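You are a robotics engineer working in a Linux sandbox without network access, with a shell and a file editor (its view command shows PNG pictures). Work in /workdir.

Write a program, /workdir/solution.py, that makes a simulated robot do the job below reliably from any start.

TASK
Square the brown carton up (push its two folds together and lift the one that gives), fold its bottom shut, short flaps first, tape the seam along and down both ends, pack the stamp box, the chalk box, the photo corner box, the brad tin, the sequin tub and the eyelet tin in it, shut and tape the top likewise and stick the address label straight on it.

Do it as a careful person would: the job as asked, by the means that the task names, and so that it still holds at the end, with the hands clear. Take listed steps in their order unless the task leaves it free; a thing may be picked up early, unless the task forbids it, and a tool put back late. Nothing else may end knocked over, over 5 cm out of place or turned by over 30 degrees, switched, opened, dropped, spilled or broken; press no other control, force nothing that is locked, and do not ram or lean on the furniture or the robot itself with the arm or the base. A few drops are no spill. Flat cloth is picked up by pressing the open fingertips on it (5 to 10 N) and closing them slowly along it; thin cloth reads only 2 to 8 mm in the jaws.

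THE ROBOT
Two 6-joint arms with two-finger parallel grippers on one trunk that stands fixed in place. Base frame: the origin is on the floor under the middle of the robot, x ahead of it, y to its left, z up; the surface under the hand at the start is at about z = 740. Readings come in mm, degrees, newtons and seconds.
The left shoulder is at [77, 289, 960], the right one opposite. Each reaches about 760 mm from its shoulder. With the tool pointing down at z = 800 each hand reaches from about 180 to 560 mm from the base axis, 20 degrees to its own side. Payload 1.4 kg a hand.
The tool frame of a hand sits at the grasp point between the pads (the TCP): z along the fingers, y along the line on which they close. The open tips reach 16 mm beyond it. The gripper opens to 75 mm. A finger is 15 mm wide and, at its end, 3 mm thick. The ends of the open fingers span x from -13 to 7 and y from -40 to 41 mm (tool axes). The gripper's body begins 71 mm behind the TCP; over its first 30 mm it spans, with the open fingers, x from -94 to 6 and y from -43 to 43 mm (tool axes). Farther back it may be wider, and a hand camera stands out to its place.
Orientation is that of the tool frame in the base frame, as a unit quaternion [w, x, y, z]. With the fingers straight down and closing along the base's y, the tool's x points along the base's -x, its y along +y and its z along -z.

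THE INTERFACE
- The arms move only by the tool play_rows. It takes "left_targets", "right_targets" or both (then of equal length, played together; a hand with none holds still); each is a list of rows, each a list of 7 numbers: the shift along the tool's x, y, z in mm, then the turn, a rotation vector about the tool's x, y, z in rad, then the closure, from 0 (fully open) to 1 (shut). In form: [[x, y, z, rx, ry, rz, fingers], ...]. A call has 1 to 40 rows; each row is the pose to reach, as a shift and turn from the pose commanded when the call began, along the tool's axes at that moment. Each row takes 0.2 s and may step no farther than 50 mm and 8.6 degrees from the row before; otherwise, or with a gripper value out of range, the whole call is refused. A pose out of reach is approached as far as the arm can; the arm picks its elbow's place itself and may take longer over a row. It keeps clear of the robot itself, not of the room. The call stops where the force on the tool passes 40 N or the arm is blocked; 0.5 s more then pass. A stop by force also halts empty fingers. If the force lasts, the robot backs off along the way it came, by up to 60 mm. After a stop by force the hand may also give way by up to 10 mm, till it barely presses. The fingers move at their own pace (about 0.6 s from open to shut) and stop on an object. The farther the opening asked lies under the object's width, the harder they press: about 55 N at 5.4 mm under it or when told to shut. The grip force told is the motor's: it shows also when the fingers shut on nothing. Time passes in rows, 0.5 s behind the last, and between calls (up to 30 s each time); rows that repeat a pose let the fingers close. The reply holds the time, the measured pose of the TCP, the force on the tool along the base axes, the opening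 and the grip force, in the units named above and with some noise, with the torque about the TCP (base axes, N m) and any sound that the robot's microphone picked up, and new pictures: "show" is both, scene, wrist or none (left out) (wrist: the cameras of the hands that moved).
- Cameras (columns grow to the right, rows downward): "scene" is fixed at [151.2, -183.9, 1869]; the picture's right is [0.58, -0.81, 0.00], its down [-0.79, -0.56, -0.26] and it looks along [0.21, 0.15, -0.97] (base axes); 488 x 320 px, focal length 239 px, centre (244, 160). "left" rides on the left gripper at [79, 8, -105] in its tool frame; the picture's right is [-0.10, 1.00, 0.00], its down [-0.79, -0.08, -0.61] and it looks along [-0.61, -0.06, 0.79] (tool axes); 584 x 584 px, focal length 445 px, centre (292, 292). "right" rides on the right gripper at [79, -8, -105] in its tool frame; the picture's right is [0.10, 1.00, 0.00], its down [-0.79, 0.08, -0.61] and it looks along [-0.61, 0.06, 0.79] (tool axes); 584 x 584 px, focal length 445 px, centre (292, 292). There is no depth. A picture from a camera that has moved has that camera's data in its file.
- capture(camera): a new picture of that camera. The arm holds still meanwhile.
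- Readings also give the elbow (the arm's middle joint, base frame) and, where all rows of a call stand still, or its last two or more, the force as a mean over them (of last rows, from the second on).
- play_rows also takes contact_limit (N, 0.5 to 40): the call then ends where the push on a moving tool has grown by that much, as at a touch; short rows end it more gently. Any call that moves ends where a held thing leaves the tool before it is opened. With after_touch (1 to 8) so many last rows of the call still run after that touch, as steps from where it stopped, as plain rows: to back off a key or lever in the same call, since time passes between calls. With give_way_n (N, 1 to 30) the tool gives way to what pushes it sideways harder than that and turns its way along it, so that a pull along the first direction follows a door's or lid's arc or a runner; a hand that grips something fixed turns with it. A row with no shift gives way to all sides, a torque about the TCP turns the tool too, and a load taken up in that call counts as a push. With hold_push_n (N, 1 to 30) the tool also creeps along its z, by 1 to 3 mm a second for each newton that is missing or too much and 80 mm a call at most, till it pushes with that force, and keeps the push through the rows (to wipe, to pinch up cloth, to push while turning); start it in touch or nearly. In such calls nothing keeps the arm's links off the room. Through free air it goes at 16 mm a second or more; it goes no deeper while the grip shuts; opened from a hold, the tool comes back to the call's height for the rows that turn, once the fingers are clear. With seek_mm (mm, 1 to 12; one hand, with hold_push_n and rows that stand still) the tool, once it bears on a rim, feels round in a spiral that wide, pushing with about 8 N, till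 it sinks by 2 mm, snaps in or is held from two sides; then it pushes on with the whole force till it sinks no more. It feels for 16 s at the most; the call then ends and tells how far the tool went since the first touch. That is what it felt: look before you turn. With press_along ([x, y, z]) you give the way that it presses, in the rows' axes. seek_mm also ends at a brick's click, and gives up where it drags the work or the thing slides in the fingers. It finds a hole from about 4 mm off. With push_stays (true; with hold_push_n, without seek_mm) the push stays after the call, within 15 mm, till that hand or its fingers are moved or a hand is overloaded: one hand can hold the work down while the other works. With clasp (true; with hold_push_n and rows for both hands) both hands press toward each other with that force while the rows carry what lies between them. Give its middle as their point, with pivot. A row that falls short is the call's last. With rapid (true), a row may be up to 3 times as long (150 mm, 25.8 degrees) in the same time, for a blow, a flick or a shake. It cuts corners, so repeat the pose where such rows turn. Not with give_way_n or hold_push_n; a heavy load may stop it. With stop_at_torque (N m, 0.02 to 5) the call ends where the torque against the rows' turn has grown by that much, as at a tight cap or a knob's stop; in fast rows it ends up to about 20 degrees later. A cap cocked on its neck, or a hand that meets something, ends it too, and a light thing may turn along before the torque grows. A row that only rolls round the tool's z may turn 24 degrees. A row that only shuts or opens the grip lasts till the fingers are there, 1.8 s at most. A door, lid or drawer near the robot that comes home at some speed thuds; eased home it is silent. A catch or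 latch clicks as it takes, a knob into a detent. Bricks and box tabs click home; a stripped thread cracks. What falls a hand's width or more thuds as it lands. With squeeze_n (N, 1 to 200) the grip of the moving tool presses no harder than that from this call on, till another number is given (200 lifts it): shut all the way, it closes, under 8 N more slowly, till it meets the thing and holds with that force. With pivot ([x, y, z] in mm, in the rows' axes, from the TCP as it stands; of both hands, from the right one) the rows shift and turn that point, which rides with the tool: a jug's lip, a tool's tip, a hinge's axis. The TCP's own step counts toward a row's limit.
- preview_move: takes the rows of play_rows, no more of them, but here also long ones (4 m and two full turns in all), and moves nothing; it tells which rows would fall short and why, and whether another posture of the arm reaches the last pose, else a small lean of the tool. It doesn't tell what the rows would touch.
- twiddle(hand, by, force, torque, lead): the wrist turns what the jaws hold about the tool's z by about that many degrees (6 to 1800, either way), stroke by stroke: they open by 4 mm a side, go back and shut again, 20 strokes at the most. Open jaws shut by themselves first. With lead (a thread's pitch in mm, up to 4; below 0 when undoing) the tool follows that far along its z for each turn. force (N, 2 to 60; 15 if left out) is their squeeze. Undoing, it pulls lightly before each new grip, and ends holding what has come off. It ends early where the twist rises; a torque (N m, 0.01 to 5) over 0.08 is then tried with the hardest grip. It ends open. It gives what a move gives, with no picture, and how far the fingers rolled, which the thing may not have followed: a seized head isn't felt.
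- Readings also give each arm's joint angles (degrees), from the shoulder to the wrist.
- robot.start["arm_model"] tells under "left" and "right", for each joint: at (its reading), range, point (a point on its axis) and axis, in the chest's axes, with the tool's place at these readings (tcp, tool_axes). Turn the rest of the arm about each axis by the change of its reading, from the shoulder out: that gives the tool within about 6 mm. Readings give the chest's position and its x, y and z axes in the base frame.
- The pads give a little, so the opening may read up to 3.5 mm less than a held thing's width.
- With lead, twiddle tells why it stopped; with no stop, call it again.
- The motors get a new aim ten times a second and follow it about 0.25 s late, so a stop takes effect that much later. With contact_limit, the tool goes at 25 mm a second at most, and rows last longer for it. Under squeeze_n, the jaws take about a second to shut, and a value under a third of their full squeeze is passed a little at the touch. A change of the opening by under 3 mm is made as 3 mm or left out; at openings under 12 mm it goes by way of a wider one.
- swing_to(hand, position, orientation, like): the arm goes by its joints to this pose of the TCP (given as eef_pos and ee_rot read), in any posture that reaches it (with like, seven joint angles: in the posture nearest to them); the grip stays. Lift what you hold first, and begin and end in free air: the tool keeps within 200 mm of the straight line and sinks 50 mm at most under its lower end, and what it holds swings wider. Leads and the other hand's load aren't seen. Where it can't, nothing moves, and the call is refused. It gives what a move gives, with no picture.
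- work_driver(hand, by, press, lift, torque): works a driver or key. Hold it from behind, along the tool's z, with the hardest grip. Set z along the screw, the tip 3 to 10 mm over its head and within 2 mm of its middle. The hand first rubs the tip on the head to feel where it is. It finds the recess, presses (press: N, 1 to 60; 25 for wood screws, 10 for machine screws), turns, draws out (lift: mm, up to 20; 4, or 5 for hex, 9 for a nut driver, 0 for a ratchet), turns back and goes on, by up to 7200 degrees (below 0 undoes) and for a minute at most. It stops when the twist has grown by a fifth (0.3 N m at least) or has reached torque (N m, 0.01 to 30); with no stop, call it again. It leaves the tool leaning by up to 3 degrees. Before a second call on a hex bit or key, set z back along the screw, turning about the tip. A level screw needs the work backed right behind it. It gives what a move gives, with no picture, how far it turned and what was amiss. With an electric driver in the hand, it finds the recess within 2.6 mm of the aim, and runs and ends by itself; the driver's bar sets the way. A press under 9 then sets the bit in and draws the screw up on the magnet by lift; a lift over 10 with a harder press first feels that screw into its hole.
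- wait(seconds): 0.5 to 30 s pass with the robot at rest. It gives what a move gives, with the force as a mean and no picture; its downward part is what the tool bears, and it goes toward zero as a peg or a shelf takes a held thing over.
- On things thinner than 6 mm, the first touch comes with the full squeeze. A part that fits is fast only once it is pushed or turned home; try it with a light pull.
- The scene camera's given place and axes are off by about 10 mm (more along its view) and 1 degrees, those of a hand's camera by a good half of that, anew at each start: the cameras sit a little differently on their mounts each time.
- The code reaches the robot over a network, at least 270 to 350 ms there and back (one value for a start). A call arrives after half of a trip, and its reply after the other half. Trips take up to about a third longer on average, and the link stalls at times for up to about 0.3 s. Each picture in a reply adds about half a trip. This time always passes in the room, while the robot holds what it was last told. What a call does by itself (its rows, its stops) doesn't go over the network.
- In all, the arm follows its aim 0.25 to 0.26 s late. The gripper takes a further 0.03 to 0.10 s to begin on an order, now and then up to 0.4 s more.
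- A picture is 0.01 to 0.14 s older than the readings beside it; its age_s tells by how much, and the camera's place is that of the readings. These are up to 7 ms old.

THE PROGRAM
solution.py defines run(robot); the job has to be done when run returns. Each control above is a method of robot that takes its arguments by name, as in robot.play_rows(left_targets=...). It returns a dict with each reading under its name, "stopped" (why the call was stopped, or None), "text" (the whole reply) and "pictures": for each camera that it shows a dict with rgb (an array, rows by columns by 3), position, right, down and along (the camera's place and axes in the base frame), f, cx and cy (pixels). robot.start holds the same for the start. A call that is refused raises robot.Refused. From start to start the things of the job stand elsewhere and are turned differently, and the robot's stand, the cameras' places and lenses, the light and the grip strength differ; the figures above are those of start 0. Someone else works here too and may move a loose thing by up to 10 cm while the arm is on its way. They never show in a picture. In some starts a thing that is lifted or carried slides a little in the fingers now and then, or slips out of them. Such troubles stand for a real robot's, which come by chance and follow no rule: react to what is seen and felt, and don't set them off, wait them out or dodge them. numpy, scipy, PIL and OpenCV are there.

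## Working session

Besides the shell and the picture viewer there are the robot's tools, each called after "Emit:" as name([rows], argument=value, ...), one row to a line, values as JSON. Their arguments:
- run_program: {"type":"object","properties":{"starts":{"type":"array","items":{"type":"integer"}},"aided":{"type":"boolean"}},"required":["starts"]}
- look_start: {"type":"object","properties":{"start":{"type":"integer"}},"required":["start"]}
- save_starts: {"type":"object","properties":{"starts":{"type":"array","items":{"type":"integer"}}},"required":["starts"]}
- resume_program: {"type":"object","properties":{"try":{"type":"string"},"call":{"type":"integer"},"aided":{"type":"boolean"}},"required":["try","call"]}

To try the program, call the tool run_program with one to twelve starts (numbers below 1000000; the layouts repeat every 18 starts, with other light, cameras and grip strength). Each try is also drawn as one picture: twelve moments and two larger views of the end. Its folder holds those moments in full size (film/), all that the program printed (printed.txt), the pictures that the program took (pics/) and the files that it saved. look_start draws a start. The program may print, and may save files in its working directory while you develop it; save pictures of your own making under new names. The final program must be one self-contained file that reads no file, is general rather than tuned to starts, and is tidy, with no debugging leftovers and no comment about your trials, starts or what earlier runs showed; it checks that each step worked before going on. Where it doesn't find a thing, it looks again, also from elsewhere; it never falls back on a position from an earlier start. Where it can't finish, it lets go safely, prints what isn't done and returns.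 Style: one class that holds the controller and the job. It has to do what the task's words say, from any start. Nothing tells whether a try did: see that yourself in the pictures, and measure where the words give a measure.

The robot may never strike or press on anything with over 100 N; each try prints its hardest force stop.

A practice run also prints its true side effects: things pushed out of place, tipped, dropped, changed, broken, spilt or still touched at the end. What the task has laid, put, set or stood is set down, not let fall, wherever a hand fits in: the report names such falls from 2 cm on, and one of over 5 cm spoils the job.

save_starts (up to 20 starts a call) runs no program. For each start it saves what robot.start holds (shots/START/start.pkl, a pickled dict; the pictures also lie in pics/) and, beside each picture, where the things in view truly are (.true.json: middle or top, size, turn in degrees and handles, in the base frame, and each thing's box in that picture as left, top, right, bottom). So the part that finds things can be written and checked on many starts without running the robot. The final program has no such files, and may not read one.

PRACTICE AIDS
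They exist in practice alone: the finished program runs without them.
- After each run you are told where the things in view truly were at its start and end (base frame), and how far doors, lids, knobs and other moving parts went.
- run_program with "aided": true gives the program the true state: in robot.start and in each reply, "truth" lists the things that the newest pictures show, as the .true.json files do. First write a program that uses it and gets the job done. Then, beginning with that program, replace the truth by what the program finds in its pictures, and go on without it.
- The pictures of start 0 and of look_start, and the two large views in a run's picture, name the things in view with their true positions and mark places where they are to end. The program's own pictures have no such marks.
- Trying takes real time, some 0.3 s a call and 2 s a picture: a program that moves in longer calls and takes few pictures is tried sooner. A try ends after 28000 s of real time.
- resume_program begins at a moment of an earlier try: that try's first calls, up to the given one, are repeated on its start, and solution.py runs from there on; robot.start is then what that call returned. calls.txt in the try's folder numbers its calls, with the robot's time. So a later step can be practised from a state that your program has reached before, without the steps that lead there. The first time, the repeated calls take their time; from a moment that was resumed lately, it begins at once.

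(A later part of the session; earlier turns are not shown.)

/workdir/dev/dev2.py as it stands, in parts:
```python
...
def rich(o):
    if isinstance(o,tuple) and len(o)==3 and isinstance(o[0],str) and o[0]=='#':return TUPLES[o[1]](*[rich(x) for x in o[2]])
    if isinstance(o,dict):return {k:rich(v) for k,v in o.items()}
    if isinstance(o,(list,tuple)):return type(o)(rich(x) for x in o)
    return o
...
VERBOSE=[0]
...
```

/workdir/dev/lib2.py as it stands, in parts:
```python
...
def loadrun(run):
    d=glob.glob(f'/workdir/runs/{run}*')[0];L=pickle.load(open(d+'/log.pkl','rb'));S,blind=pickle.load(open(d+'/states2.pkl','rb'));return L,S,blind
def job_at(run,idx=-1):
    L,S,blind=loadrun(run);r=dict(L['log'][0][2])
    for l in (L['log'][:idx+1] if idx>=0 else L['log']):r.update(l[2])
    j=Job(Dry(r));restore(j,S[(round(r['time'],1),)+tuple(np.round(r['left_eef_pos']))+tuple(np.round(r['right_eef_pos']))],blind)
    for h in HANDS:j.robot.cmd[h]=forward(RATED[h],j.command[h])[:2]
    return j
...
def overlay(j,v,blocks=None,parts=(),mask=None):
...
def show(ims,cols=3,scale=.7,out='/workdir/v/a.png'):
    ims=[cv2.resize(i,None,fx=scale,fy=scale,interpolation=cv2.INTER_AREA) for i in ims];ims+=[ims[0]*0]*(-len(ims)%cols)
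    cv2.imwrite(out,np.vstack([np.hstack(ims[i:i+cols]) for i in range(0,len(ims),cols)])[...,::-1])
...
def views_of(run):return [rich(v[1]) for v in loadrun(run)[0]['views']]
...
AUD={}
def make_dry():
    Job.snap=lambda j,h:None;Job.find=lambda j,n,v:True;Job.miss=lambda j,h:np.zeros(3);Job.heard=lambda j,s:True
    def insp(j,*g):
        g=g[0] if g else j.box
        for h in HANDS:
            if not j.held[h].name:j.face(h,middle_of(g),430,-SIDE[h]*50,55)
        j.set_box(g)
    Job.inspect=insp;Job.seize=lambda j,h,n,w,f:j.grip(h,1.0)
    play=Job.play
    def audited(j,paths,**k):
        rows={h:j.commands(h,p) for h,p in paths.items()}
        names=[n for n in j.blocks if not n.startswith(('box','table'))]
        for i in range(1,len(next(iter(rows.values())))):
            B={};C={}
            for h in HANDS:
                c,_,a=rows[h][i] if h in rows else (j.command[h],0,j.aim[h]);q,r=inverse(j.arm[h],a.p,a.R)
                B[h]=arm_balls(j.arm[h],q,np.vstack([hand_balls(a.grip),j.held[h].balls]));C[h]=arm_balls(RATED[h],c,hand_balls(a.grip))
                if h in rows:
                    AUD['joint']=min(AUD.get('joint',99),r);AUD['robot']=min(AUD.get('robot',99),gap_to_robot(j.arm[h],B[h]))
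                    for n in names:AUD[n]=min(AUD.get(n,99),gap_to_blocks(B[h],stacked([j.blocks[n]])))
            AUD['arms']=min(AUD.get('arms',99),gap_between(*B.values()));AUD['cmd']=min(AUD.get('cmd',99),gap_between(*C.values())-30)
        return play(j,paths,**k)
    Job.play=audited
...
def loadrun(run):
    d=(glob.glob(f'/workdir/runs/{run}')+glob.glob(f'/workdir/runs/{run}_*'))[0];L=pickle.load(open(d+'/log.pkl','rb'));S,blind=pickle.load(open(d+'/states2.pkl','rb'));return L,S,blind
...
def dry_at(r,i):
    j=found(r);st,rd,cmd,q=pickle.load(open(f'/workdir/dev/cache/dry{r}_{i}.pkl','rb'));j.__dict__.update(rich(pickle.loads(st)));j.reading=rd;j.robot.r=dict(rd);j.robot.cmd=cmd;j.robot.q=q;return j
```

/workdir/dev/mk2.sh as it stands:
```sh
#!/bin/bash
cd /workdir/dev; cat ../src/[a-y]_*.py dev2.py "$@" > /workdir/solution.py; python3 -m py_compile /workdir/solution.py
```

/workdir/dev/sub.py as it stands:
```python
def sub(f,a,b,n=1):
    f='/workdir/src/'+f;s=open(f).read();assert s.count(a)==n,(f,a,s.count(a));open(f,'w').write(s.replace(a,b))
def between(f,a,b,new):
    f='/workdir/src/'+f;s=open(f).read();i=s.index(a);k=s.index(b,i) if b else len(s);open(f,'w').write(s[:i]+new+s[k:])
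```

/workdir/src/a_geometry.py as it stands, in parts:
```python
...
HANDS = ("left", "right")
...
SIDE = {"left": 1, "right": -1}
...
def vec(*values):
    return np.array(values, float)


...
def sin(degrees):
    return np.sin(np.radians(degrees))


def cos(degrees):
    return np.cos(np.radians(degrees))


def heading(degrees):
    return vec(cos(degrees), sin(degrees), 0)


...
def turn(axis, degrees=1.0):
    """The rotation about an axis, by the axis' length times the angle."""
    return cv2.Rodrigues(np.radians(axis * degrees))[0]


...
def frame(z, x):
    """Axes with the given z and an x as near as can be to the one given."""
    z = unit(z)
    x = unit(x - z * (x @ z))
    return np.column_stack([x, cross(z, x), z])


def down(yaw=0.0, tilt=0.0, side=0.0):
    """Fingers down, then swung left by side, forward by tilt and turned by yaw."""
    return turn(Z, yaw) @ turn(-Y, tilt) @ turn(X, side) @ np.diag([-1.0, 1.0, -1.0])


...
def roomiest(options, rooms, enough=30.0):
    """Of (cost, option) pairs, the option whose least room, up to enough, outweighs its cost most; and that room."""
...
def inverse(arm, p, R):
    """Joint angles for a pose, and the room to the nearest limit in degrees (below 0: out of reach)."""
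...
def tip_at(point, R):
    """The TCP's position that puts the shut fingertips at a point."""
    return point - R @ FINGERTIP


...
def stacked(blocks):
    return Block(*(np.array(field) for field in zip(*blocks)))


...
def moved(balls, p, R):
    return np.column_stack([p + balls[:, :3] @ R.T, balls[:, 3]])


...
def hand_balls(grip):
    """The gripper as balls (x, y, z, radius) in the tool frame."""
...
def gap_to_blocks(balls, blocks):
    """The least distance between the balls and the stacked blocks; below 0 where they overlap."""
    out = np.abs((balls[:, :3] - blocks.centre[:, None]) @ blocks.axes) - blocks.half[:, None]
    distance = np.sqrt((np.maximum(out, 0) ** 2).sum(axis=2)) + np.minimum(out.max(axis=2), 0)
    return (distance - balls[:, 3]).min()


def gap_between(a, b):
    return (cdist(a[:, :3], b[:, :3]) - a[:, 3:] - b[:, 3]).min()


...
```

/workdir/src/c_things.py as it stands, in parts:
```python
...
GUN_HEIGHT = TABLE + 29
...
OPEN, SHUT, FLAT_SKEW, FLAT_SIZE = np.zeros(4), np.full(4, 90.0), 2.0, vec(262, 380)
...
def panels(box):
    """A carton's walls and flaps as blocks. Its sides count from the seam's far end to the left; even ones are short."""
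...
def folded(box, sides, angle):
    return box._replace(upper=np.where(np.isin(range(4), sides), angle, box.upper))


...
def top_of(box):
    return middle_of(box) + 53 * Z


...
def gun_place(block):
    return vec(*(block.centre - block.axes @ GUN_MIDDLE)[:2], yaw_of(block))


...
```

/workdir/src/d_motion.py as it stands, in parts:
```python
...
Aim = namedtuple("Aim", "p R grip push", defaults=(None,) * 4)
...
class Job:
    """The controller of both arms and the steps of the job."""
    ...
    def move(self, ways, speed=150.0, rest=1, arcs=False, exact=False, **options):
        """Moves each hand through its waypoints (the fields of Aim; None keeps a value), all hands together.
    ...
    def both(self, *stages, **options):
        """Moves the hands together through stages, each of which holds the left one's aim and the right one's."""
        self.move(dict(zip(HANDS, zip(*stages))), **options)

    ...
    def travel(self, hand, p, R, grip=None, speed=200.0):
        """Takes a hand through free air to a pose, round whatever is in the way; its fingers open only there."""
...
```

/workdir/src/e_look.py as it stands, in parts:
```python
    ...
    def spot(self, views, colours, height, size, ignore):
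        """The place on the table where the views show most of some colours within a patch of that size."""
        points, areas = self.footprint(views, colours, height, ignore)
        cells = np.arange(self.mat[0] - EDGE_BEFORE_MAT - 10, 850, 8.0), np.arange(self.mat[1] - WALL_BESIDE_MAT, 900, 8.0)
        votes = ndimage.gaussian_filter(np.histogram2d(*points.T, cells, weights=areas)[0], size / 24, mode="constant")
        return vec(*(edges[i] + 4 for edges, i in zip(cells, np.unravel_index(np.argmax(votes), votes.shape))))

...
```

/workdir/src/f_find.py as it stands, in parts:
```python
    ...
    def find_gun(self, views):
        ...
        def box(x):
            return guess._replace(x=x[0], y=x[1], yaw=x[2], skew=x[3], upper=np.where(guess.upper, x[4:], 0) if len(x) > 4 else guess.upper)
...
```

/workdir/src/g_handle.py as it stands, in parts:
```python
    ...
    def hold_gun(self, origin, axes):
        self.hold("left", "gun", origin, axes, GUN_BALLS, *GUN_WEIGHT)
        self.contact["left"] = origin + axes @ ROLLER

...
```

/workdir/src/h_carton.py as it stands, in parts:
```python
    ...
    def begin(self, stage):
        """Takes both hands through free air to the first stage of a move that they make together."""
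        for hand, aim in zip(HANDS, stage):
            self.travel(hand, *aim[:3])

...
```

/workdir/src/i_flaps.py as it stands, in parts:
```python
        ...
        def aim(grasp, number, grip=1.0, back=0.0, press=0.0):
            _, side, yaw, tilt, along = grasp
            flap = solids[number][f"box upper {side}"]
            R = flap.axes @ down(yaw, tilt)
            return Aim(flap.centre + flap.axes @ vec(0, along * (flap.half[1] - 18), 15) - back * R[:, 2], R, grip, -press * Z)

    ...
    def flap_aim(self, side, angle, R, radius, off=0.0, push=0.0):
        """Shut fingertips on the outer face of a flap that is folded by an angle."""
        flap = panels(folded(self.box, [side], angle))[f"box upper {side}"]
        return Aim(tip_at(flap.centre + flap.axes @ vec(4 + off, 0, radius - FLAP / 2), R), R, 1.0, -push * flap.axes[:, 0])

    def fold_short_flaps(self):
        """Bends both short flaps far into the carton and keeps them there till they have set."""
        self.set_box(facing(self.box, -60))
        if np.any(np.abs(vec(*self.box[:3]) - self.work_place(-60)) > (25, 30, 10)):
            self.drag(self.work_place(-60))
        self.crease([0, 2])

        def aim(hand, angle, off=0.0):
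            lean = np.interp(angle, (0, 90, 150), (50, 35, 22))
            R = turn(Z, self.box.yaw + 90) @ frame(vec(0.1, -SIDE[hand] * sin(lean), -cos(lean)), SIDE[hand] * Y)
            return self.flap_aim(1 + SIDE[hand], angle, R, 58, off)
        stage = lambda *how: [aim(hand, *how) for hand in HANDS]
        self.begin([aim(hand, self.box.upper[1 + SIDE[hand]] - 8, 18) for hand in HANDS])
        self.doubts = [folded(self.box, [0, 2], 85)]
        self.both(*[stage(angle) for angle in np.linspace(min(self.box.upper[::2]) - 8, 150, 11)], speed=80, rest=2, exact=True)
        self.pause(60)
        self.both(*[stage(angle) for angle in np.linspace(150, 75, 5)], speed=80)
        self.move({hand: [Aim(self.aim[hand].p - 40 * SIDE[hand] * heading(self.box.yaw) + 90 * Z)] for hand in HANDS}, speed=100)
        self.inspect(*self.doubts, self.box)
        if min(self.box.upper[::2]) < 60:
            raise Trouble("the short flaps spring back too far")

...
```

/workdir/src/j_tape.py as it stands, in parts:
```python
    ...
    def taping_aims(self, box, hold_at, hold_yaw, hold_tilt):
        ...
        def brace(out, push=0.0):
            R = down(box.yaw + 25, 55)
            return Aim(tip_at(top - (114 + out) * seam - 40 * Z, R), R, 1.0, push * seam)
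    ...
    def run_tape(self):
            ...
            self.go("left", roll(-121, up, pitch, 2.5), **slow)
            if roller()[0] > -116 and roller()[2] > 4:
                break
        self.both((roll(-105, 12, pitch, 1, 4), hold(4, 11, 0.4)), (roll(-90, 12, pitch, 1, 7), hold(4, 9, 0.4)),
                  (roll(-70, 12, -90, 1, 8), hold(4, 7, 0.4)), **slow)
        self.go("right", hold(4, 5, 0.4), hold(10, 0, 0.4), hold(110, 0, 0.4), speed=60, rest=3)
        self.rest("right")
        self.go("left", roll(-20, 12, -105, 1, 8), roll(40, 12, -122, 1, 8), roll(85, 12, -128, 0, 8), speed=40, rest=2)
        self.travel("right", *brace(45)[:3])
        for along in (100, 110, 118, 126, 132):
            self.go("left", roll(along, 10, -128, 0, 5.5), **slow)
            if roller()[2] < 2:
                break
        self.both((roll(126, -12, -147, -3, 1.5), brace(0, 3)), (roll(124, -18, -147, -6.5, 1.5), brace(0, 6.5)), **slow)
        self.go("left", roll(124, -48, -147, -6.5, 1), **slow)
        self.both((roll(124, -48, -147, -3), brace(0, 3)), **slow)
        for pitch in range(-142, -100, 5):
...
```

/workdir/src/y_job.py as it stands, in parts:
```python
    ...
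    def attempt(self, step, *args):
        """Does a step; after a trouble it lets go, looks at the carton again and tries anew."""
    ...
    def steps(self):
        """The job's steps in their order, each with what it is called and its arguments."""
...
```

```bash
cd /workdir/dev; python3 - <<'E'
exec(open('sub.py').read())
between('i_flaps.py','        def aim(hand, angle, off=0.0):\n            lean = np.interp(angle, (0, 90, 150)','        self.doubts = [folded(self.box, [0, 2], 85)]','''        def aim(hand, swing, angle, off=0.0):
            lean = np.interp(angle, (0, 90, 150), (50, 35, 22))
            R = turn(Z, self.box.yaw + 90 + swing) @ frame(vec(0.1, -SIDE[hand] * sin(lean), -cos(lean)), SIDE[hand] * Y)
            return self.flap_aim(1 + SIDE[hand], angle, R, 58, off)
        swings, options = {}, [(0.7 * abs(swing), swing) for swing in range(-30, 31, 5)]
        for hand in HANDS:
            room = self.room(hand, 1.0, ("box",), True)
            swings[hand] = roomiest(options, lambda swing: (room(*aim(hand, swing, *step)) for step in ((5, 18), (55, 60), (150,))), 50)[0]
        stage = lambda *how: [aim(hand, swings[hand], *how) for hand in HANDS]
        self.begin(stage(min(self.box.upper[::2]) - 8, 18))
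''')
sub('i_flaps.py','''        self.both(*[stage(angle) for angle in np.linspace(150, 75, 5)], speed=80)
        self.move({hand: [Aim(self.aim[hand].p - 40 * SIDE[hand] * heading(self.box.yaw) + 90 * Z)] for hand in HANDS}, speed=100)
''','''        self.both(*[stage(angle) for angle in np.linspace(150, 75, 5)], stage(55, 60), speed=80)
''')
E
export OMP_NUM_THREADS=1
(timeout 550 python3 t2.py 10 25 10 > /tmp/o1.txt 2>&1 &) ; timeout 550 python3 t2.py 10 25 0 > /tmp/o2.txt 2>&1; sleep 5; tail -n 8 /tmp/o1.txt /tmp/o2.txt
```

```text
==> /tmp/o1.txt <==
10 <10 fold_short_f {cmd: -21}> tape[410 18 27 47 55 45 -71] r22 <11 fold_long_fl {cmd: 5}> <12 tape_seam {arms: -1, cmd: -10} TROUBLE the left hand cannot reach [ 701.  159. 1066.]> 622s cpu16

==> /tmp/o2.txt <==
0 <10 fold_short_f {cmd: -13}> tape[406 29 29 44 55 49 -70] r20 <12 tape_seam {arms: -2, cmd: -16} TROUBLE the left hand cannot reach [ 685.  171. 1073.]> 659s cpu16
```

```bash
cd /workdir/dev; python3 - <<'E'
s=open('lib2.py').read()
s=s.replace("Job.heard=lambda j,s:True","Job.heard=lambda j,s:True\n    Job.touch_point=lambda j,h:j.aim[h].p+j.aim[h].R@j.contact[h]")
s=s.replace("""            AUD['arms']=min(AUD.get('arms',99),gap_between(*B.values()));AUD['cmd']=min(AUD.get('cmd',99),gap_between(*C.values())-30)""","""            AUD['arms']=min(AUD.get('arms',99),gap_between(*B.values()));AUD['cmd']=min(AUD.get('cmd',99),gap_between(*C.values())-30)
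            if TRACE and min(gap_between(*B.values()),gap_between(*C.values())-30)<8:print('   n',j.robot.n,i,round(gap_between(*B.values())),round(gap_between(*C.values())),*[(h[0],(rows[h][i][2].p).round()) for h in rows])""")
s=s.replace("AUD={}\n","AUD={};TRACE=[]\n")
open('lib2.py','w').write(s)
E
cat > t6.py <<'E'
exec(open('lib2.py').read())
j=dry_at(10,10);make_dry();TRACE.append(1)
_w=Job.width;Job.width=lambda j,h:max(_w(j,h),3)
j.fold_short_flaps()
E
python3 t6.py | head -40; grep -n "short" -A22 x1.py | head -60
```

```text
   n 28 7 38 37 ('l', array([358.,  68., 946.])) ('r', array([420., -46., 946.]))
   n 28 8 26 24 ('l', array([359.,  66., 932.])) ('r', array([419., -44., 932.]))
   n 28 9 19 15 ('l', array([359.,  66., 919.])) ('r', array([420., -45., 919.]))
   n 28 10 19 14 ('l', array([357.,  70., 906.])) ('r', array([422., -48., 906.]))
   n 28 11 24 19 ('l', array([353.,  77., 894.])) ('r', array([426., -55., 894.]))
   n 31 2 27 19 ('l', array([351.,  80., 892.])) ('r', array([428., -58., 892.]))
   n 31 3 21 9 ('l', array([354.,  74., 898.])) ('r', array([425., -52., 898.]))
   n 31 4 20 17 ('l', array([356.,  71., 906.])) ('r', array([422., -49., 906.]))
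   n 31 5 18 17 ('l', array([358.,  67., 914.])) ('r', array([420., -45., 914.]))
   n 31 6 22 24 ('l', array([359.,  66., 923.])) ('r', array([420., -45., 923.]))
   n 31 7 26 30 ('l', array([359.,  66., 932.])) ('r', array([419., -44., 932.]))
3:def set_box(j,c,b,rim=845,short=(0,0),long=(0,0)):
4-    R=turn(Z,b);j.blocks={k:v for k,v in j.blocks.items() if not k.startswith('box')};h=(rim-741)/2;c=A(c[0],c[1],0)
5-    for i,k in enumerate((-1,1)):
6-        j.blocks[f'box s{k}']=Block(c+R@A(k*112,0,741+h),R,A(2,84,h));j.blocks[f'box n{k}']=Block(c+R@A(0,k*82,741+h),R,A(114,2,h))
7:        Q=R@turn(Y,-k*short[i]);j.blocks[f'box fs{k}']=Block(c+R@A(k*112,0,rim-4)+40*Q[:,2],Q,A(2,80,41))
8-        Q=R@turn(X,k*long[i]);j.blocks[f'box fn{k}']=Block(c+R@A(0,k*82,rim)+40*Q[:,2],Q,A(112,2,41))
9-def set_item(j,name,p,yaw):j.blocks[name]=Block(A(*p),turn(Z,yaw),A(*ITEMS[name])/2)
10-def see(j,cams=('scene',)):
11-    for c in cams:
12-        j.note(j.robot.capture(camera=c))
13-        for t in j.reading.get('truth',[]):
14-            if t['name'] in ITEMS:set_item(j,t['name'],t['centre'],t['yaw'])
15-def box_truth(j,b0):
16-    T=truth(j)
17-    for n,d in(('carton',82),('back wall',82),('left wall',112),('right wall',112)):
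18-        if n in T:
19-            t=T[n]
20-            if n=='carton':y=t['yaw']
21-            else:y=np.degrees(np.arctan2(*[T[m] for m in('back top flap','front top flap') if m in T][0]['axis'][1::-1]))
22-            b=b0+wrap(y-b0,180);f=A(*t['centre']);u=turn(Z,b)@(Y if d==82 else X)
23-            return min((f+k*d*u for k in(-1,1)),key=lambda c:np.linalg.norm((c-j.boxc)[:2])),b
24-def drag2(j,c0,b0,c1,b1,rim):
25-    def aim(way,t,grip,back=0):
26-        hand,end,side,tilt,s=way;b=b0+(b1-b0)*t+end;R=down(b,tilt);c=c0+(c1-c0)*t
27-        return (A(c[0],c[1],rim+55)+turn(Z,b)@A(s,side*82,0)-back*R[:,2],R,grip,NO_PUSH)
28-    def score(way):
29-        k=way[2]*(-1 if way[1] else 1);g=j.gauge(way[0],.4,('box',));g0=j.gauge(way[0],.4,(f'box fn{k}',f'box n{k}'));o=[]
```

```bash
cd /workdir/dev; grep -n "150" e*.py x*.py | cut -c1-260 | head -20; grep -n "def fold_short" -A24 x*.py | cut -c1-240 | head -50
```

```text
e17.py:6:    j.travel('left',*gun_aim(j,p0+40*Z,b,-100)[:3],speed=150)
e21.py:18:    j.travel('left',*gun_aim(j,p0+40*Z,b,-110)[:3],speed=150)
e22.py:8:            j.travel('left',*gun_aim(j,p0+30*Z,b,psi)[:3],speed=150)
e3.py:3:    j.move(left=[(A(400,150,950),down(0,0),0)],right=[(A(380,-130,1000),down(80,65),0)],arcs=True,show='both');say(j,tr=0)
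e3.py:5:    j.go('left',p=A(400,150,930),R=down(-90),grip=1,rest=2);j.robot.capture(camera='right');say(j,tr=0)
e3.py:7:    j.go('left',p=A(400,150,900),R=down(70),grip=0,rest=2);j.robot.capture(camera='right');say(j,tr=0)
e30.py:4:    j.blocks['far']=Block(A(750,0,900),np.eye(3),A(200,900,150))
e34.py:9:    way(j,*[S(a) for a in np.linspace(10,150,11)],speed=80,rest=2,show='scene',exact=True);say(j,'150');hold(j,60)
e34.py:10:    way(j,*[S(a) for a in np.linspace(150,75,5)],speed=80,show='scene');say(j,'rest')
e38.py:9:            psi=rng.uniform(-95,-65);bb=b+rng.uniform(-10,10);e=A(rng.uniform(300,400),rng.uniform(-150,-60),c[2]+rng.uniform(-40,60))
e7.py:22:    j.move(left=[(A(400,200,1080),R)],right=[(A(300,-150,1000),down(75,70))],arcs=True,rest=3,show='both');gs(j,'upright')
x0.py:41:    j.blocks['items']=Block(A(450,-330,760),np.eye(3),A(200,150,20))
x0.py:50:        l=np.radians(np.interp(al,[0,90,150],[50,35,22]) if lam is None else lam)
x1.py:81:    j.travel(hand,*way[-1],speed=150);E=[]
x2.py:29:        l=np.radians(np.interp(al,[0,90,150],[50,35,22]));nrm=A(0,s*np.cos(a),np.sin(a))
x2.py:46:    j.travel('left',*G(-150,-42,P)[:3],show='scene')
```

```bash
cd /workdir/dev; cat e34.py | cut -c1-260; sed -n 22,36p x2.py | cut -c1-260
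```

```text
def experiment(j):
    c,b=A(388,15,841),-61;yaw=b+90
    rest_pose(j,'right')
    for k in(0,2):rest_pose(j,crease2(j,k,c,b,845))
    set_box(j,c,b,short=(20,20))
    S=lambda a,**k:short_aims(c,yaw,a,**k)
    for h in HANDS:j.contact[h]=FINGERTIP
    for h in('right','left'):j.travel(h,*S(10,off=18)[h][:3])
    way(j,*[S(a) for a in np.linspace(10,150,11)],speed=80,rest=2,show='scene',exact=True);say(j,'150');hold(j,60)
    way(j,*[S(a) for a in np.linspace(150,75,5)],speed=80,show='scene');say(j,'rest')
    s=turn(Z,yaw)@Y
    j.move(**{h:[(j.aim[h].p+k*40*s+90*Z,)] for h,k in(('left',1),('right',-1))},speed=100)
    set_box(j,c,b,short=(85,85))
    j.travel('left',A(270,330,975),down(0,5))
    drag2(j,c,b,A(420,100,0),32,845)
    j.go(hand,grip=.5,rest=3);j.move(**{hand:[C(top*.4,.5,back=60)]},speed=100,show='scene');say(j,'free',(hand,))
    j.contact[hand]=FINGERTIP
    return hand
def rest_pose(j,h):j.travel(h,A(270,(1 if h=='left' else -1)*330,975),down(0,5))
def short_aims(c,yaw,al,rho=58,off=0,F=0):
    Rz=turn(Z,yaw);o={};a=np.radians(al)
    for h,s in(('left',1),('right',-1)):
        l=np.radians(np.interp(al,[0,90,150],[50,35,22]));nrm=A(0,s*np.cos(a),np.sin(a))
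        R=Rz@frame(A(0.1,-s*np.sin(l),-np.cos(l)),x=s*Y)
        p=c+Rz@(A(0,s*112,0)+rho*A(0,-s*np.sin(a),np.cos(a))+(4+off)*nrm)
        o[h]=(tip(p,R),R,1,-F*Rz@nrm)
    return o
def btruth(j,c,b):
    j.note(j.robot.capture(camera='scene'));t=truth(j)['carton'];b=b+wrap(t['yaw']-b,180);f=A(*t['centre']);u=turn(Z,b)@Y
    o=min((f+k*82*u for k in(-1,1)),key=lambda x:np.linalg.norm((x-c)[:2]));print('box',o,b);return o,b
```

```bash
cd /workdir/dev; export OMP_NUM_THREADS=1
(timeout 550 python3 t2.py 12 25 10 > /tmp/o1.txt 2>&1 &) ; timeout 550 python3 t2.py 12 25 0 > /tmp/o2.txt 2>&1; sleep 15; tail -n 8 /tmp/o1.txt /tmp/o2.txt
```

```text
==> /tmp/o1.txt <==
10 <12 tape_seam {cmd: 8} TROUBLE the right hand cannot reach [259. -68. 894.]> 619s cpu4

==> /tmp/o2.txt <==
0 <12 tape_seam  TROUBLE the right hand cannot reach [256. -60. 894.]> 655s cpu4
```

```bash
cd /workdir/dev; cat > t6.py <<'E'
exec(open('lib2.py').read())
j=dry_at(10,12);print(j.box)
j.hold_gun(vec(-25, 0, -9), down(180).T)
top,seam=top_of(j.box),heading(j.box.yaw)
room=j.room('right',1.0,('box',),True)
for dy in(25,40,55,70):
  for tilt in(35,45,55,65):
    R=down(j.box.yaw+dy,tilt)
    o=[]
    for out in (0,20,45):
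        p=tip_at(top-(114+out)*seam-40*Z,R);q,r=inverse(j.arm['right'],p,R);o+=[(round(r),round(room(p,R)))]
    print(dy,tilt,o,round(gap_to_blocks(moved(hand_balls(1.0),tip_at(top-114*seam-40*Z,R),R)[[i for i in range(len(hand_balls(1.0))) if hand_balls(1.0)[i,2]<-10]],stacked(list(panels(j.box._replace(upper=SHUT)).values())))))
E
python3 t6.py; sed -n 38,75p x2.py | cut -c1-250
```

```text
Carton(x=np.float64(410.4481097173346), y=np.float64(17.55508764848924), yaw=np.float64(27.46964106790309), tipped=array([[1., 0., 0.],
       [0., 1., 0.],
       [0., 0., 1.]]), skew=90.0, upper=array([85., 53., 85., 53.]), lower=array([0., 0., 0., 0.]))
25 35 [(48, 64), (44, 52), (39, 41)] -1
25 45 [(37, 45), (33, 30), (28, 15)] 3
25 55 [(26, 36), (22, 18), (17, -4)] 7
25 65 [(16, 37), (12, 19), (7, -3)] 12
40 35 [(50, 90), (46, 75), (41, 59)] -1
40 45 [(39, 76), (35, 60), (30, 40)] 1
40 55 [(29, 71), (25, 53), (20, 31)] 4
40 65 [(19, 58), (15, 46), (10, 31)] 8
55 35 [(54, 123), (50, 107), (44, 87)] -1
55 45 [(45, 114), (41, 97), (35, 75)] 0
55 55 [(36, 108), (32, 93), (27, 71)] 1
55 65 [(28, 83), (23, 70), (18, 55)] 3
70 35 [(52, 137), (53, 122), (50, 104)] -6
70 45 [(46, 134), (47, 119), (43, 100)] -4
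70 55 [(36, 109), (36, 109), (36, 95)] -2
70 65 [(26, 78), (26, 78), (26, 77)] -4
    s=turn(Z,b)@X;n=turn(Z,b)@Y;c=c.copy()
    def G(ds,dz,psi,Fs=0,Fz=0):return gun_aim(j,c+ds*s+dz*Z,b,psi,Fs*s+Fz*Z)
    def at():r=roller_at(j)-c;return r@s,r[2]
    def rep(tag):
        T=truth(j);r=roller_at(j)-c;F=j.force('left');g=T.get('red tape gun')
        print(f"[{j.robot.n} {tag}] s{r@s:.0f} n{r@n:.0f} z{r[2]:.0f} F {F@s:.0f} {F[2]:.0f}",*flaps(j,end).values(),*((T['carton']['centre'],T['carton']['yaw'],T['carton']['tilt']) if 'carton' in T else ''))
    K=dict(speed=30,rest=2,show='scene')
    P=-84;F=FW
    j.travel('left',*G(-150,-42,P)[:3],show='scene')
    if 'red tape gun' in truth(j):regrasp_truth(j)
    R=down(b+55,HT);c0=c.copy();H=lambda dz,F,g=0,Fs=0:(tip(c0+HS*s+dz*Z,R),R,g,-F*Z-Fs*s)
    j.contact['right']=FINGERTIP
    j.travel('right',*H(75,0)[:3])
    j.move(right=[H(40,2),H(20,7),H(10,9),H(4,HP,0.4)],speed=60,rest=4,show='scene');rep('holder');say(j,'',('right',),False)
    j.move(left=[G(-138,-42,P)],speed=40,rest=3,exact=True,show='scene');rep('near')
    j.move(left=[G(-124,-42,P,0),G(-124,-42,P,F)],right=[H(4,HP,.4),H(4,HP,.4,3)],speed=30,rest=3,show='scene');rep('wall');say(j,'',('right',),False)
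    c+=s*(at()[0]+121)
    j.move(left=[G(-121,-25,P,F),G(-121,-10,P,F)],**K);rep('up')
    j.move(left=[G(-121,4,P,F-1)],**K);rep('up')
    for dz in(10,16,22):
        if at()[0]>-114 and at()[1]>4:break
        j.move(left=[G(-121,dz,P,F-2)],**K);rep('up')
    j.move(left=[G(-100,12,P,1,-4),G(-90,12,P,1,-7),G(-70,12,-90,1,-8)],right=[H(4,HP,.4),H(4,7,.4)],**K);rep('top')
    p=j.aim['right'].p
    j.move(right=[(p,None,None,-5*Z),(p+6*Z,None,None,NO_PUSH),(p+110*Z,)],speed=60,rest=3,show='scene');rep('holder off')
    R=down(b+25,55);B=lambda out,F:(tip(c-(114+out)*s-40*Z,R),R,1,F*s)
    j.travel('right',A(330,-300,960),down(40,40),1)
    j.move(left=[G(-20,12,-105,1,-8),G(40,12,-122,1,-8),G(85,12,-128,0,-8)],speed=40,rest=2,show='scene');rep('along')
    j.travel('right',*B(45,0)[:3])
    for ds in(100,110,118,126,132):
        j.move(left=[G(ds,10,-128,0,-5.5)],**K);rep('edge')
        if at()[1]<2:break
    j.move(left=[G(126,-12,-147,-3,-1.5),G(124,-18,-147,-6.5,-1.5)],right=[B(0,3),B(0,6.5)],**K);rep('wall')
    j.move(left=[G(124,-46,-147,-6.5,-1)],**K);rep('down')
    j.move(left=[G(124,-46,-147,-3,0)],right=[B(0,3)],**K);rep('light')
    for psi in range(-142,-100,5):
        j.move(left=[G(124,-46,psi,-3,0)],**K);rep(f'cut{psi}')
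        if 'snap' in j.reading['text']:break
```

```bash
cd /workdir/dev; python3 - <<'E'
exec(open('sub.py').read())
sub('j_tape.py','R = down(box.yaw + 25, 55)','R = down(box.yaw + 45, 55)')
sub('j_tape.py','self.travel("right", *brace(45)[:3])','self.travel("right", *brace(35)[:3])')
E
export OMP_NUM_THREADS=1
(timeout 550 python3 t2.py 12 25 10 > /tmp/o1.txt 2>&1 &) ; timeout 550 python3 t2.py 12 25 0 > /tmp/o2.txt 2>&1; sleep 15; tail -n 8 /tmp/o1.txt /tmp/o2.txt
```

```text
==> /tmp/o1.txt <==
10 <12 tape_seam {cmd: 8}> set_a:ph <21 fold_short_f {cmd: -15}> tape[405 79 36 50 47 47 -76] r1 <22 fold_long_fl {cmd: 6}> <23 tape_seam {cmd: 7}> label(25, -37, 0, -1) <24 stick_label {cmd: 7}> 1472s cpu33

==> /tmp/o2.txt <==
0 set_a:se <21 fold_short_f {cmd: -3}> tape[392 12 34 56 52 50 -82] r-1 <23 tape_seam {robot: 0, leafl: 1, cmd: 3}> label(30, -37, -35, 1) 1511s cpu36
```

```bash
cd /workdir/dev; cat > gs.py <<'E'
def steps_until(j,last,verbose={}):
    for i,(tag,f,*args) in enumerate(j.steps()):
        if getattr(j,'stage',0)<=i<=last:
            j.stage=i;VERBOSE[0]=verbose.get(i,0);j.attempt(f,*args);j.stage=i+1
    print('time',j.reading['time'])
E
cat > g5.py <<'E'
def experiment(j):steps_until(j,14)
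E
./mk2.sh gs.py g5.py
```

```text
(no output)
```

Emit:
run_program(starts=[10,0], aided=true)

```text
start 10: the program ran to its end; ended at 165 s after 73 calls; force stops 0; side effects: none; picture: runs/106_start10/film.png
truly, at the start (base frame, mm): brown carton middle [425.0, 120.0, 743.0], turned -90.0 degrees; stamp box middle [292.0, -210.0, 756.0], turned -115.0 degrees; brown carton inside top [380.0, 120.0, 825.0], turned -90.0 degrees; chalk box middle [455.0, -221.0, 752.0], turned 52.0 degrees; photo corner box middle [447.0, -447.0, 757.0], turned -46.0 degrees; brad tin middle [598.0, -246.0, 752.0], turned -57.0 degrees; sequin tub middle [318.0, -399.0, 759.0], turned -71.0 degrees; eyelet tin middle [584.0, 459.0, 755.0], turned -74.0 degrees; address label middle [545.0, -358.0, 815.0], turned -90.0 degrees; brown carton left bottom flap middle [338.0, 150.0, 750.0], turned to 0.0 degrees (shut 90.0, open 0.0); brown carton front bottom flap middle [334.0, 120.0, 743.0], turned to 0.0 degrees (shut 90.0, open 0.0); brown carton left wall middle [425.0, 150.0, 750.0], turned to 2.0 degrees (shut 90.0, open 0.0); brown carton back bottom flap middle [334.0, -40.0, 753.0], turned to 0.0 degrees (shut 90.0, open 0.0); brown carton back wall middle [425.0, -40.0, 753.0], turned to 178.0 degrees (shut 90.0, open 0.0); brown carton left top flap middle [512.0, 150.0, 750.0], turned to 0.0 degrees (shut 90.0, open 0.0); brown carton front top flap middle [516.0, 120.0, 743.0], turned to 0.0 degrees (shut 90.0, open 0.0)
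truly, at the end (base frame, mm): stamp box middle [292.0, -210.0, 756.0], turned -115.0 degrees; brown carton inside top [380.0, 120.0, 825.0], turned -90.0 degrees; chalk box middle [455.0, -221.0, 752.0], turned 52.0 degrees; photo corner box middle [447.0, -447.0, 757.0], turned -46.0 degrees; brad tin middle [598.0, -246.0, 752.0], turned -57.0 degrees; sequin tub middle [318.0, -399.0, 759.0], turned -71.0 degrees; eyelet tin middle [584.0, 459.0, 755.0], turned -74.0 degrees; address label middle [545.0, -358.0, 815.0], turned -90.0 degrees; brown carton left bottom flap middle [338.0, 150.0, 750.0], turned to 0.0 degrees (shut 90.0, open 0.0); brown carton front bottom flap middle [334.0, 120.0, 743.0], turned to 0.0 degrees (shut 90.0, open 0.0); brown carton left wall middle [425.0, 150.0, 750.0], turned to 2.0 degrees (shut 90.0, open 0.0); brown carton back bottom flap middle [334.0, -40.0, 753.0], turned to 0.0 degrees (shut 90.0, open 0.0); brown carton left top flap middle [512.0, 150.0, 750.0], turned to 0.0 degrees (shut 90.0, open 0.0); brown carton front top flap middle [516.0, 120.0, 743.0], turned to 0.0 degrees (shut 90.0, open 0.0); red tape gun middle [448.0, 323.0, 769.0], turned 0.0 degrees; brown carton back wall middle [425.0, -40.0, 753.0], turned to 178.0 degrees (shut 90.0, open 0.0)
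truly, parts that move: brown carton left bottom flap turns from 90 (shut) to 0 (open) degrees: 0 at the start, 0 to 0 on the way, 0 at the end; brown carton front bottom flap turns from 90 (shut) to 0 (open) degrees: 0 at the start, 0 to 0 on the way, 0 at the end; brown carton left wall turns from 90 (shut) to 0 (open) degrees: 2 at the start, 2 to 2 on the way, 2 at the end; brown carton back bottom flap turns from 90 (shut) to 0 (open) degrees: 0 at the start, 0 to 0 on the way, 0 at the end; brown carton back wall turns from 90 (shut) to 0 (open) degrees: 178 at the start, 178 to 178 on the way, 178 at the end; brown carton left top flap turns from 90 (shut) to 0 (open) degrees: 0 at the start, 0 to 0 on the way, 0 at the end; brown carton front top flap turns from 90 (shut) to 0 (open) degrees: 0 at the start, 0 to 0 on the way, 0 at the end; brown carton back top flap turns from 90 (shut) to 0 (open) degrees: 0 at the start, 0 to 0 on the way, 0 at the end
find_things 0-33
In park_gun, the left hand cannot reach [606. 305. 831.].
  [47] box [426.  38. -90.   2.] [0. 0. 0. 0.] q0.99 err[ 1.1 -1.8  0. ] -0.3 W2/178 B0/-0/0/0 T0/-/-/0
In park_gun, the left hand cannot reach [606. 305. 831.].
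  [57] box [425.  40. -90.   2.] [0. 0. 0. 0.] q0.99 err[ 0.6 -0.3  0. ] -0.5 W2/178 B0/-/0/0 T0/-0/-/0
In park_gun, the left hand cannot reach [606. 305. 831.].
  [67] box [424.  40. -90.   2.] [0. 0. 0. 0.] q0.99 err[-0.8 -0.4  0. ] -0.2 W2/178 B0/-/0/0 T0/-0/-/-
In park_gun, the left hand cannot reach [606. 305. 831.].
park_gun 33-73
Traceback (most recent call last):
  File "solution.py", line 1884, in run
  File "solution.py", line 1925, in experiment
  File "solution.py", line 1923, in steps_until
  File "solution.py", line 1907, in attempt
  File "solution.py", line 1820, in attempt
<run_path>.Trouble: park_gun has failed

start 0: the program ran to its end; ended at 1246 s after 415 calls; force stops 0; side effects: none; picture: runs/106_start0/film.png
truly, at the start (base frame, mm): stamp box middle [253.0, -226.0, 755.0], turned -111.0 degrees; brown carton inside top [291.0, 99.0, 825.0], turned -78.0 degrees; chalk box middle [398.0, -221.0, 751.0], turned -35.0 degrees; photo corner box middle [530.0, -193.0, 758.0], turned -120.0 degrees; brad tin middle [317.0, -395.0, 752.0], turned 94.0 degrees; sequin tub middle [615.0, -235.0, 759.0], turned 104.0 degrees; eyelet tin middle [593.0, 504.0, 755.0], turned -25.0 degrees; address label middle [485.0, -379.0, 815.0], turned -60.0 degrees; brown carton back bottom flap middle [280.0, -67.0, 753.0], turned to 0.0 degrees (shut 90.0, open 0.0); brown carton back wall middle [369.0, -47.0, 753.0], turned to 178.0 degrees (shut 90.0, open 0.0); brown carton left wall middle [329.0, 138.0, 750.0], turned to 2.0 degrees (shut 90.0, open 0.0); brown carton left bottom flap middle [243.0, 119.0, 750.0], turned to 0.0 degrees (shut 90.0, open 0.0); brown carton front bottom flap middle [246.0, 89.0, 743.0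], turned to 0.0 degrees (shut 90.0, open 0.0); brown carton left top flap middle [414.0, 157.0, 750.0], turned to 0.0 degrees (shut 90.0, open 0.0); brown carton front top flap middle [424.0, 128.0, 743.0], turned to 0.0 degrees (shut 90.0, open 0.0); brown carton back top flap middle [458.0, -28.0, 753.0], turned to 0.0 degrees (shut 90.0, open 0.0)
truly, at the end (base frame, mm): stamp box middle [245.0, -332.0, 755.0], turned 85.0 degrees; brown carton inside top [380.0, 10.0, 918.0], turned 23.0 degrees; chalk box middle [361.0, -310.0, 751.0], turned 0.0 degrees; photo corner box middle [456.0, -251.0, 757.0], turned -151.0 degrees; brad tin middle [317.0, -395.0, 752.0], turned 94.0 degrees; sequin tub middle [615.0, -235.0, 759.0], turned 104.0 degrees; eyelet tin middle [593.0, 504.0, 755.0], turned -25.0 degrees; address label middle [485.0, -379.0, 815.0], turned -60.0 degrees; red tape gun middle [329.0, 560.0, 769.0], turned 100.0 degrees; label feeder middle [507.0, -366.0, 777.0], turned -60.0 degrees; brown carton left wall middle [277.0, -33.0, 873.0], turned to 89.9 degrees (shut 90.0, open 0.0); brown carton left bottom flap middle [315.0, -18.0, 922.0], turned to 87.4 degrees (shut 90.0, open 0.0); brown carton front bottom flap middle [400.0, -36.0, 948.0], turned to 53.1 degrees (shut 90.0, open 0.0); brown carton left top flap middle [278.0, -33.0, 786.0], turned to 1.0 degrees (shut 90.0, open 0.0); brown carton front top flap middle [412.0, -64.0, 782.0], turned to 2.2 degrees (shut 90.0, open 0.0); brown carton back bottom flap middle [361.0, 55.0, 948.0], turned to 53.0 degrees (shut 90.0, open 0.0)
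truly, parts that move: brown carton back bottom flap turns from 90 (shut) to 0 (open) degrees: 0 at the start, -1.7 to 90.3 on the way, 53 at the end; brown carton back wall turns from 90 (shut) to 0 (open) degrees: 178 at the start, 45 to 178 on the way, 90.1 at the end; brown carton left wall turns from 90 (shut) to 0 (open) degrees: 2 at the start, 2 to 135 on the way, 89.9 at the end; brown carton left bottom flap turns from 90 (shut) to 0 (open) degrees: 0 at the start, 0 to 139.8 on the way, 87.4 at the end; brown carton front bottom flap turns from 90 (shut) to 0 (open) degrees: 0 at the start, -2.7 to 90.3 on the way, 53.1 at the end; brown carton left top flap turns from 90 (shut) to 0 (open) degrees: 0 at the start, 0 to 3.4 on the way, 1 at the end; brown carton front top flap turns from 90 (shut) to 0 (open) degrees: 0 at the start, 0 to 2.2 on the way, 2.2 at the end; brown carton back top flap turns from 90 (shut) to 0 (open) degrees: 0 at the start, -1.9 to 1.8 on the way, 0.1 at the end
0
  [124] box [401.  57. -88.   2.] [0. 0. 0. 0.] q0.99 err[-1.5 -0.2  0. ] -0.3 W2/178 B0/-/0/0 T0/-/0/0
  [136] box [401.  30. -88.   2.] [0. 0. 0. 0.] q0.99 err[-0.2  0.7  0. ] -0.6 W2/178 B0/-/0/0 T0/0/0/0
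  [145] box [401.  57. -90.   1.] [0. 0. 0. 0.] q0.99 err[-0.9 -0.2  0. ] 0.1 W2/178 B0/-/0/0 T0/-/0/0
  [157] box [400.  68. -91.  26.] [0. 0. 0. 0.] q0.99 err[-0.4  2.   0. ] -0.1 W27/153 B0/0/1/0 T0/-/-/0
  [172] box [396.  13. -93.  88.] [0. 0. 0. 0.] q0.99 err[-1.   0.6  0. ] 0.0 W88/92 B0/0/-/0 T1/-/-/0
square_up 94-172
  [184] box [383.  12. -89.  89.] [0. 0. 0. 0.] q0.95 err[-1.2 -2.9 -1. ] 1.9 W89/91 B0/0/1/0 T-/-/-/-
stand_up 172-184
  [195] box [395.   9. -60.  84.] [0. 0. 0. 0.] q0.94 err[ 1.5  0.9 -1. ] 0.6 W84/96 B0/0/-0/0 T-/-/-/-
  [214] box [397.  12. -60.  83.] [17.  0. 16.  0.] q0.99 err[-0.5  4.5 -1. ] 0.5 W84/- B16/15/-2/-2 T1/-/-/-
  [224] box [405.   8. -59.  87.] [50.  0. 46.  0.] q0.99 err[ 0.6  1.1 -1. ] 1.0 W88/92 B83/83/-1/-1 T-/-/-/-
In fold_short_flaps, the short flaps spring back too far.
  [233] box [403.  10. -60.  88.] [57.  0. 51.  0.] q0.98 err[-2.   3.5 -1. ] -0.0 W88/92 B83/83/-1/-1 T-/-/-/-
  [243] box [405.   8. -59.  87.] [86.  0. 88.  0.] q0.98 err[ 0.9  1.6 -1. ] 1.4 W88/92 B85/83/-1/-1 T1/-/-/-
fold_short_flaps 184-243
  [254] box [383.  10.  23.  87.] [87.  0. 84.  0.] q0.98 err[ 0.9  2.2 -1. ] 0.0 W88/92 B85/83/-1/-0 T1/-/-/1
  [273] box [380.  13.  23.  91.] [93. 14. 85. 16.] q0.98 err[ 2.3  2.9 -1. ] 0.2 W89/91 B85/83/14/14 T1/-/-/1
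  [283] box [381.  11.  23.  90.] [94. 51. 85. 54.] q0.97 err[ 1.5  1.5 -1. ] -0.2 W90/90 B87/87/53/53 T1/-/-/0
fold_long_flaps 243-283
In tape_seam, the gun does not stay in its place.
  [317] box [379.   9.  23.  88.] [92. 67. 83. 54.] q0.97 err[-4.1 -1.4 -1. ] -0.0 W90/90 B87/87/53/53 T1/-/-/0
In tape_seam, the gun does not stay in its place.
  [351] box [378.  10.  23.  88.] [95. 87. 84. 54.] q0.98 err[-4.  -0.7 -1. ] 0.1 W90/90 B87/87/53/53 T1/-/-/0
In tape_seam, the gun does not stay in its place.
  [385] box [379.   9.  23.  88.] [98. 90. 85. 54.] q0.98 err[-3.3 -0.9 -1. ] -0.1 W90/90 B87/87/53/53 T1/-/-/0
In tape_seam, the gun does not stay in its place.
tape_seam 283-415
Traceback (most recent call last):
  File "solution.py", line 1884, in run
  File "solution.py", line 1925, in experiment
  File "solution.py", line 1923, in steps_until
  File "solution.py", line 1907, in attempt
  File "solution.py", line 1820, in attempt
<run_path>.Trouble: tape_seam has failed
```

```bash
cd /workdir/dev; grep -v "^  TEXT" ../runs/106_start0/printed.txt | head -20; cat > t6.py <<'E'
exec(open('lib2.py').read())
j=job_at('106_start10',33);print(j.gun_home);V=views_of('106_start10')[:16]
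for k in range(3):
    print(j.find_gun(V),gun_place(j.blocks['gun']),j.spot(V,['red'],GUN_HEIGHT+25,75,('gun',)))
L,S,blind=loadrun('106_start0');ims=[]
for n,v,st,T in L['views']:
    if 283<n<310:
        j=job_at('106_start0',n);v=rich(v);g0=gun_place(j.blocks['gun']);ok=j.find_gun([v]);print(n,v.hand,g0,ok,gun_place(j.blocks['gun']));ims.append(overlay(j,v,{'g':j.blocks['gun']},mask=['red','tape']))
show(ims[:6],3,.6)
E
python3 t6.py
```

```text
find_things 0-33
park_gun 33-47
In clear_away, the stamp box is not between the fingers.
  [61] box [349.  32. -77.   2.] [0. 0. 0. 0.] q0.99 err[-4.1  0.6  0. ] 1.4 W2/178 B0/-0/0/0 T0/-/0/0
clear_away['stamp box'] 47-74
clear_away['chalk box'] 74-84
clear_away['photo corner box'] 84-94
  [103] box [407.  57. -91.   2.] [0. 0. 0. 0.] q0.99 err[-0.7  0.   0. ] 0.2 W2/178 B0/-/0/0 T0/0/0/0
  [115] box [406.  37. -91.   2.] [0. 0. 0. 0.] q0.99 err[-0.6  0.6  0. ] -0.2 W2/178 B0/-/0/0 T0/0/0/0
  [124] box [401.  57. -88.   2.] [0. 0. 0. 0.] q0.99 err[-1.5 -0.2  0. ] -0.3 W2/178 B0/-/0/0 T0/-/0/0
  [136] box [401.  30. -88.   2.] [0. 0. 0. 0.] q0.99 err[-0.2  0.7  0. ] -0.6 W2/178 B0/-/0/0 T0/0/0/0
  [145] box [401.  57. -90.   1.] [0. 0. 0. 0.] q0.99 err[-0.9 -0.2  0. ] 0.1 W2/178 B0/-/0/0 T0/-/0/0
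  [157] box [400.  68. -91.  26.] [0. 0. 0. 0.] q0.99 err[-0.4  2.   0. ] -0.1 W27/153 B0/0/1/0 T0/-/-/0
  [172] box [396.  13. -93.  88.] [0. 0. 0. 0.] q0.99 err[-1.   0.6  0. ] 0.0 W88/92 B0/0/-/0 T1/-/-/0
square_up 94-172
  [184] box [383.  12. -89.  89.] [0. 0. 0. 0.] q0.95 err[-1.2 -2.9 -1. ] 1.9 W89/91 B0/0/1/0 T-/-/-/-
stand_up 172-184
  [195] box [395.   9. -60.  84.] [0. 0. 0. 0.] q0.94 err[ 1.5  0.9 -1. ] 0.6 W84/96 B0/0/-0/0 T-/-/-/-
  [214] box [397.  12. -60.  83.] [17.  0. 16.  0.] q0.99 err[-0.5  4.5 -1. ] 0.5 W84/- B16/15/-2/-2 T1/-/-/-
  [224] box [405.   8. -59.  87.] [50.  0. 46.  0.] q0.99 err[ 0.6  1.1 -1. ] 1.0 W88/92 B83/83/-1/-1 T-/-/-/-
[354.4 304.1   0.2]
True [354.3 303.7   0.4] [483.7 327.9]
True [354.4 303.6   0.5] [483.7 327.9]
True [354.3 303.7   0.4] [483.7 327.9]
286 left [360. 475. 100.] False [360. 475. 100.]
288 left [360. 475. 100.] True [361.7 471.9 100.5]
290 left [361.7 471.6 100.5] True [361.9 470.8 100.4]
292 left [361.7 471.6 100.5] False [361.7 471.6 100.5]
294 left [361.7 471.6 100.5] True [362.  472.1 100.5]
296 left [362.1 471.8 100.4] True [362.3 471.1 100.4]
298 left [362.1 471.8 100.4] False [362.1 471.8 100.4]
300 left [362.1 471.8 100.4] True [361.6 472.1 100.3]
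302 left [361.5 471.7 100.3] True [361.7 471.2 100.4]
304 left [361.5 471.7 100.3] False [361.5 471.7 100.3]
306 left [361.5 471.7 100.3] True [361.9 472.5 100.5]
308 left [361.6 471.8 100.3] True [361.6 471.4 100.4]
```

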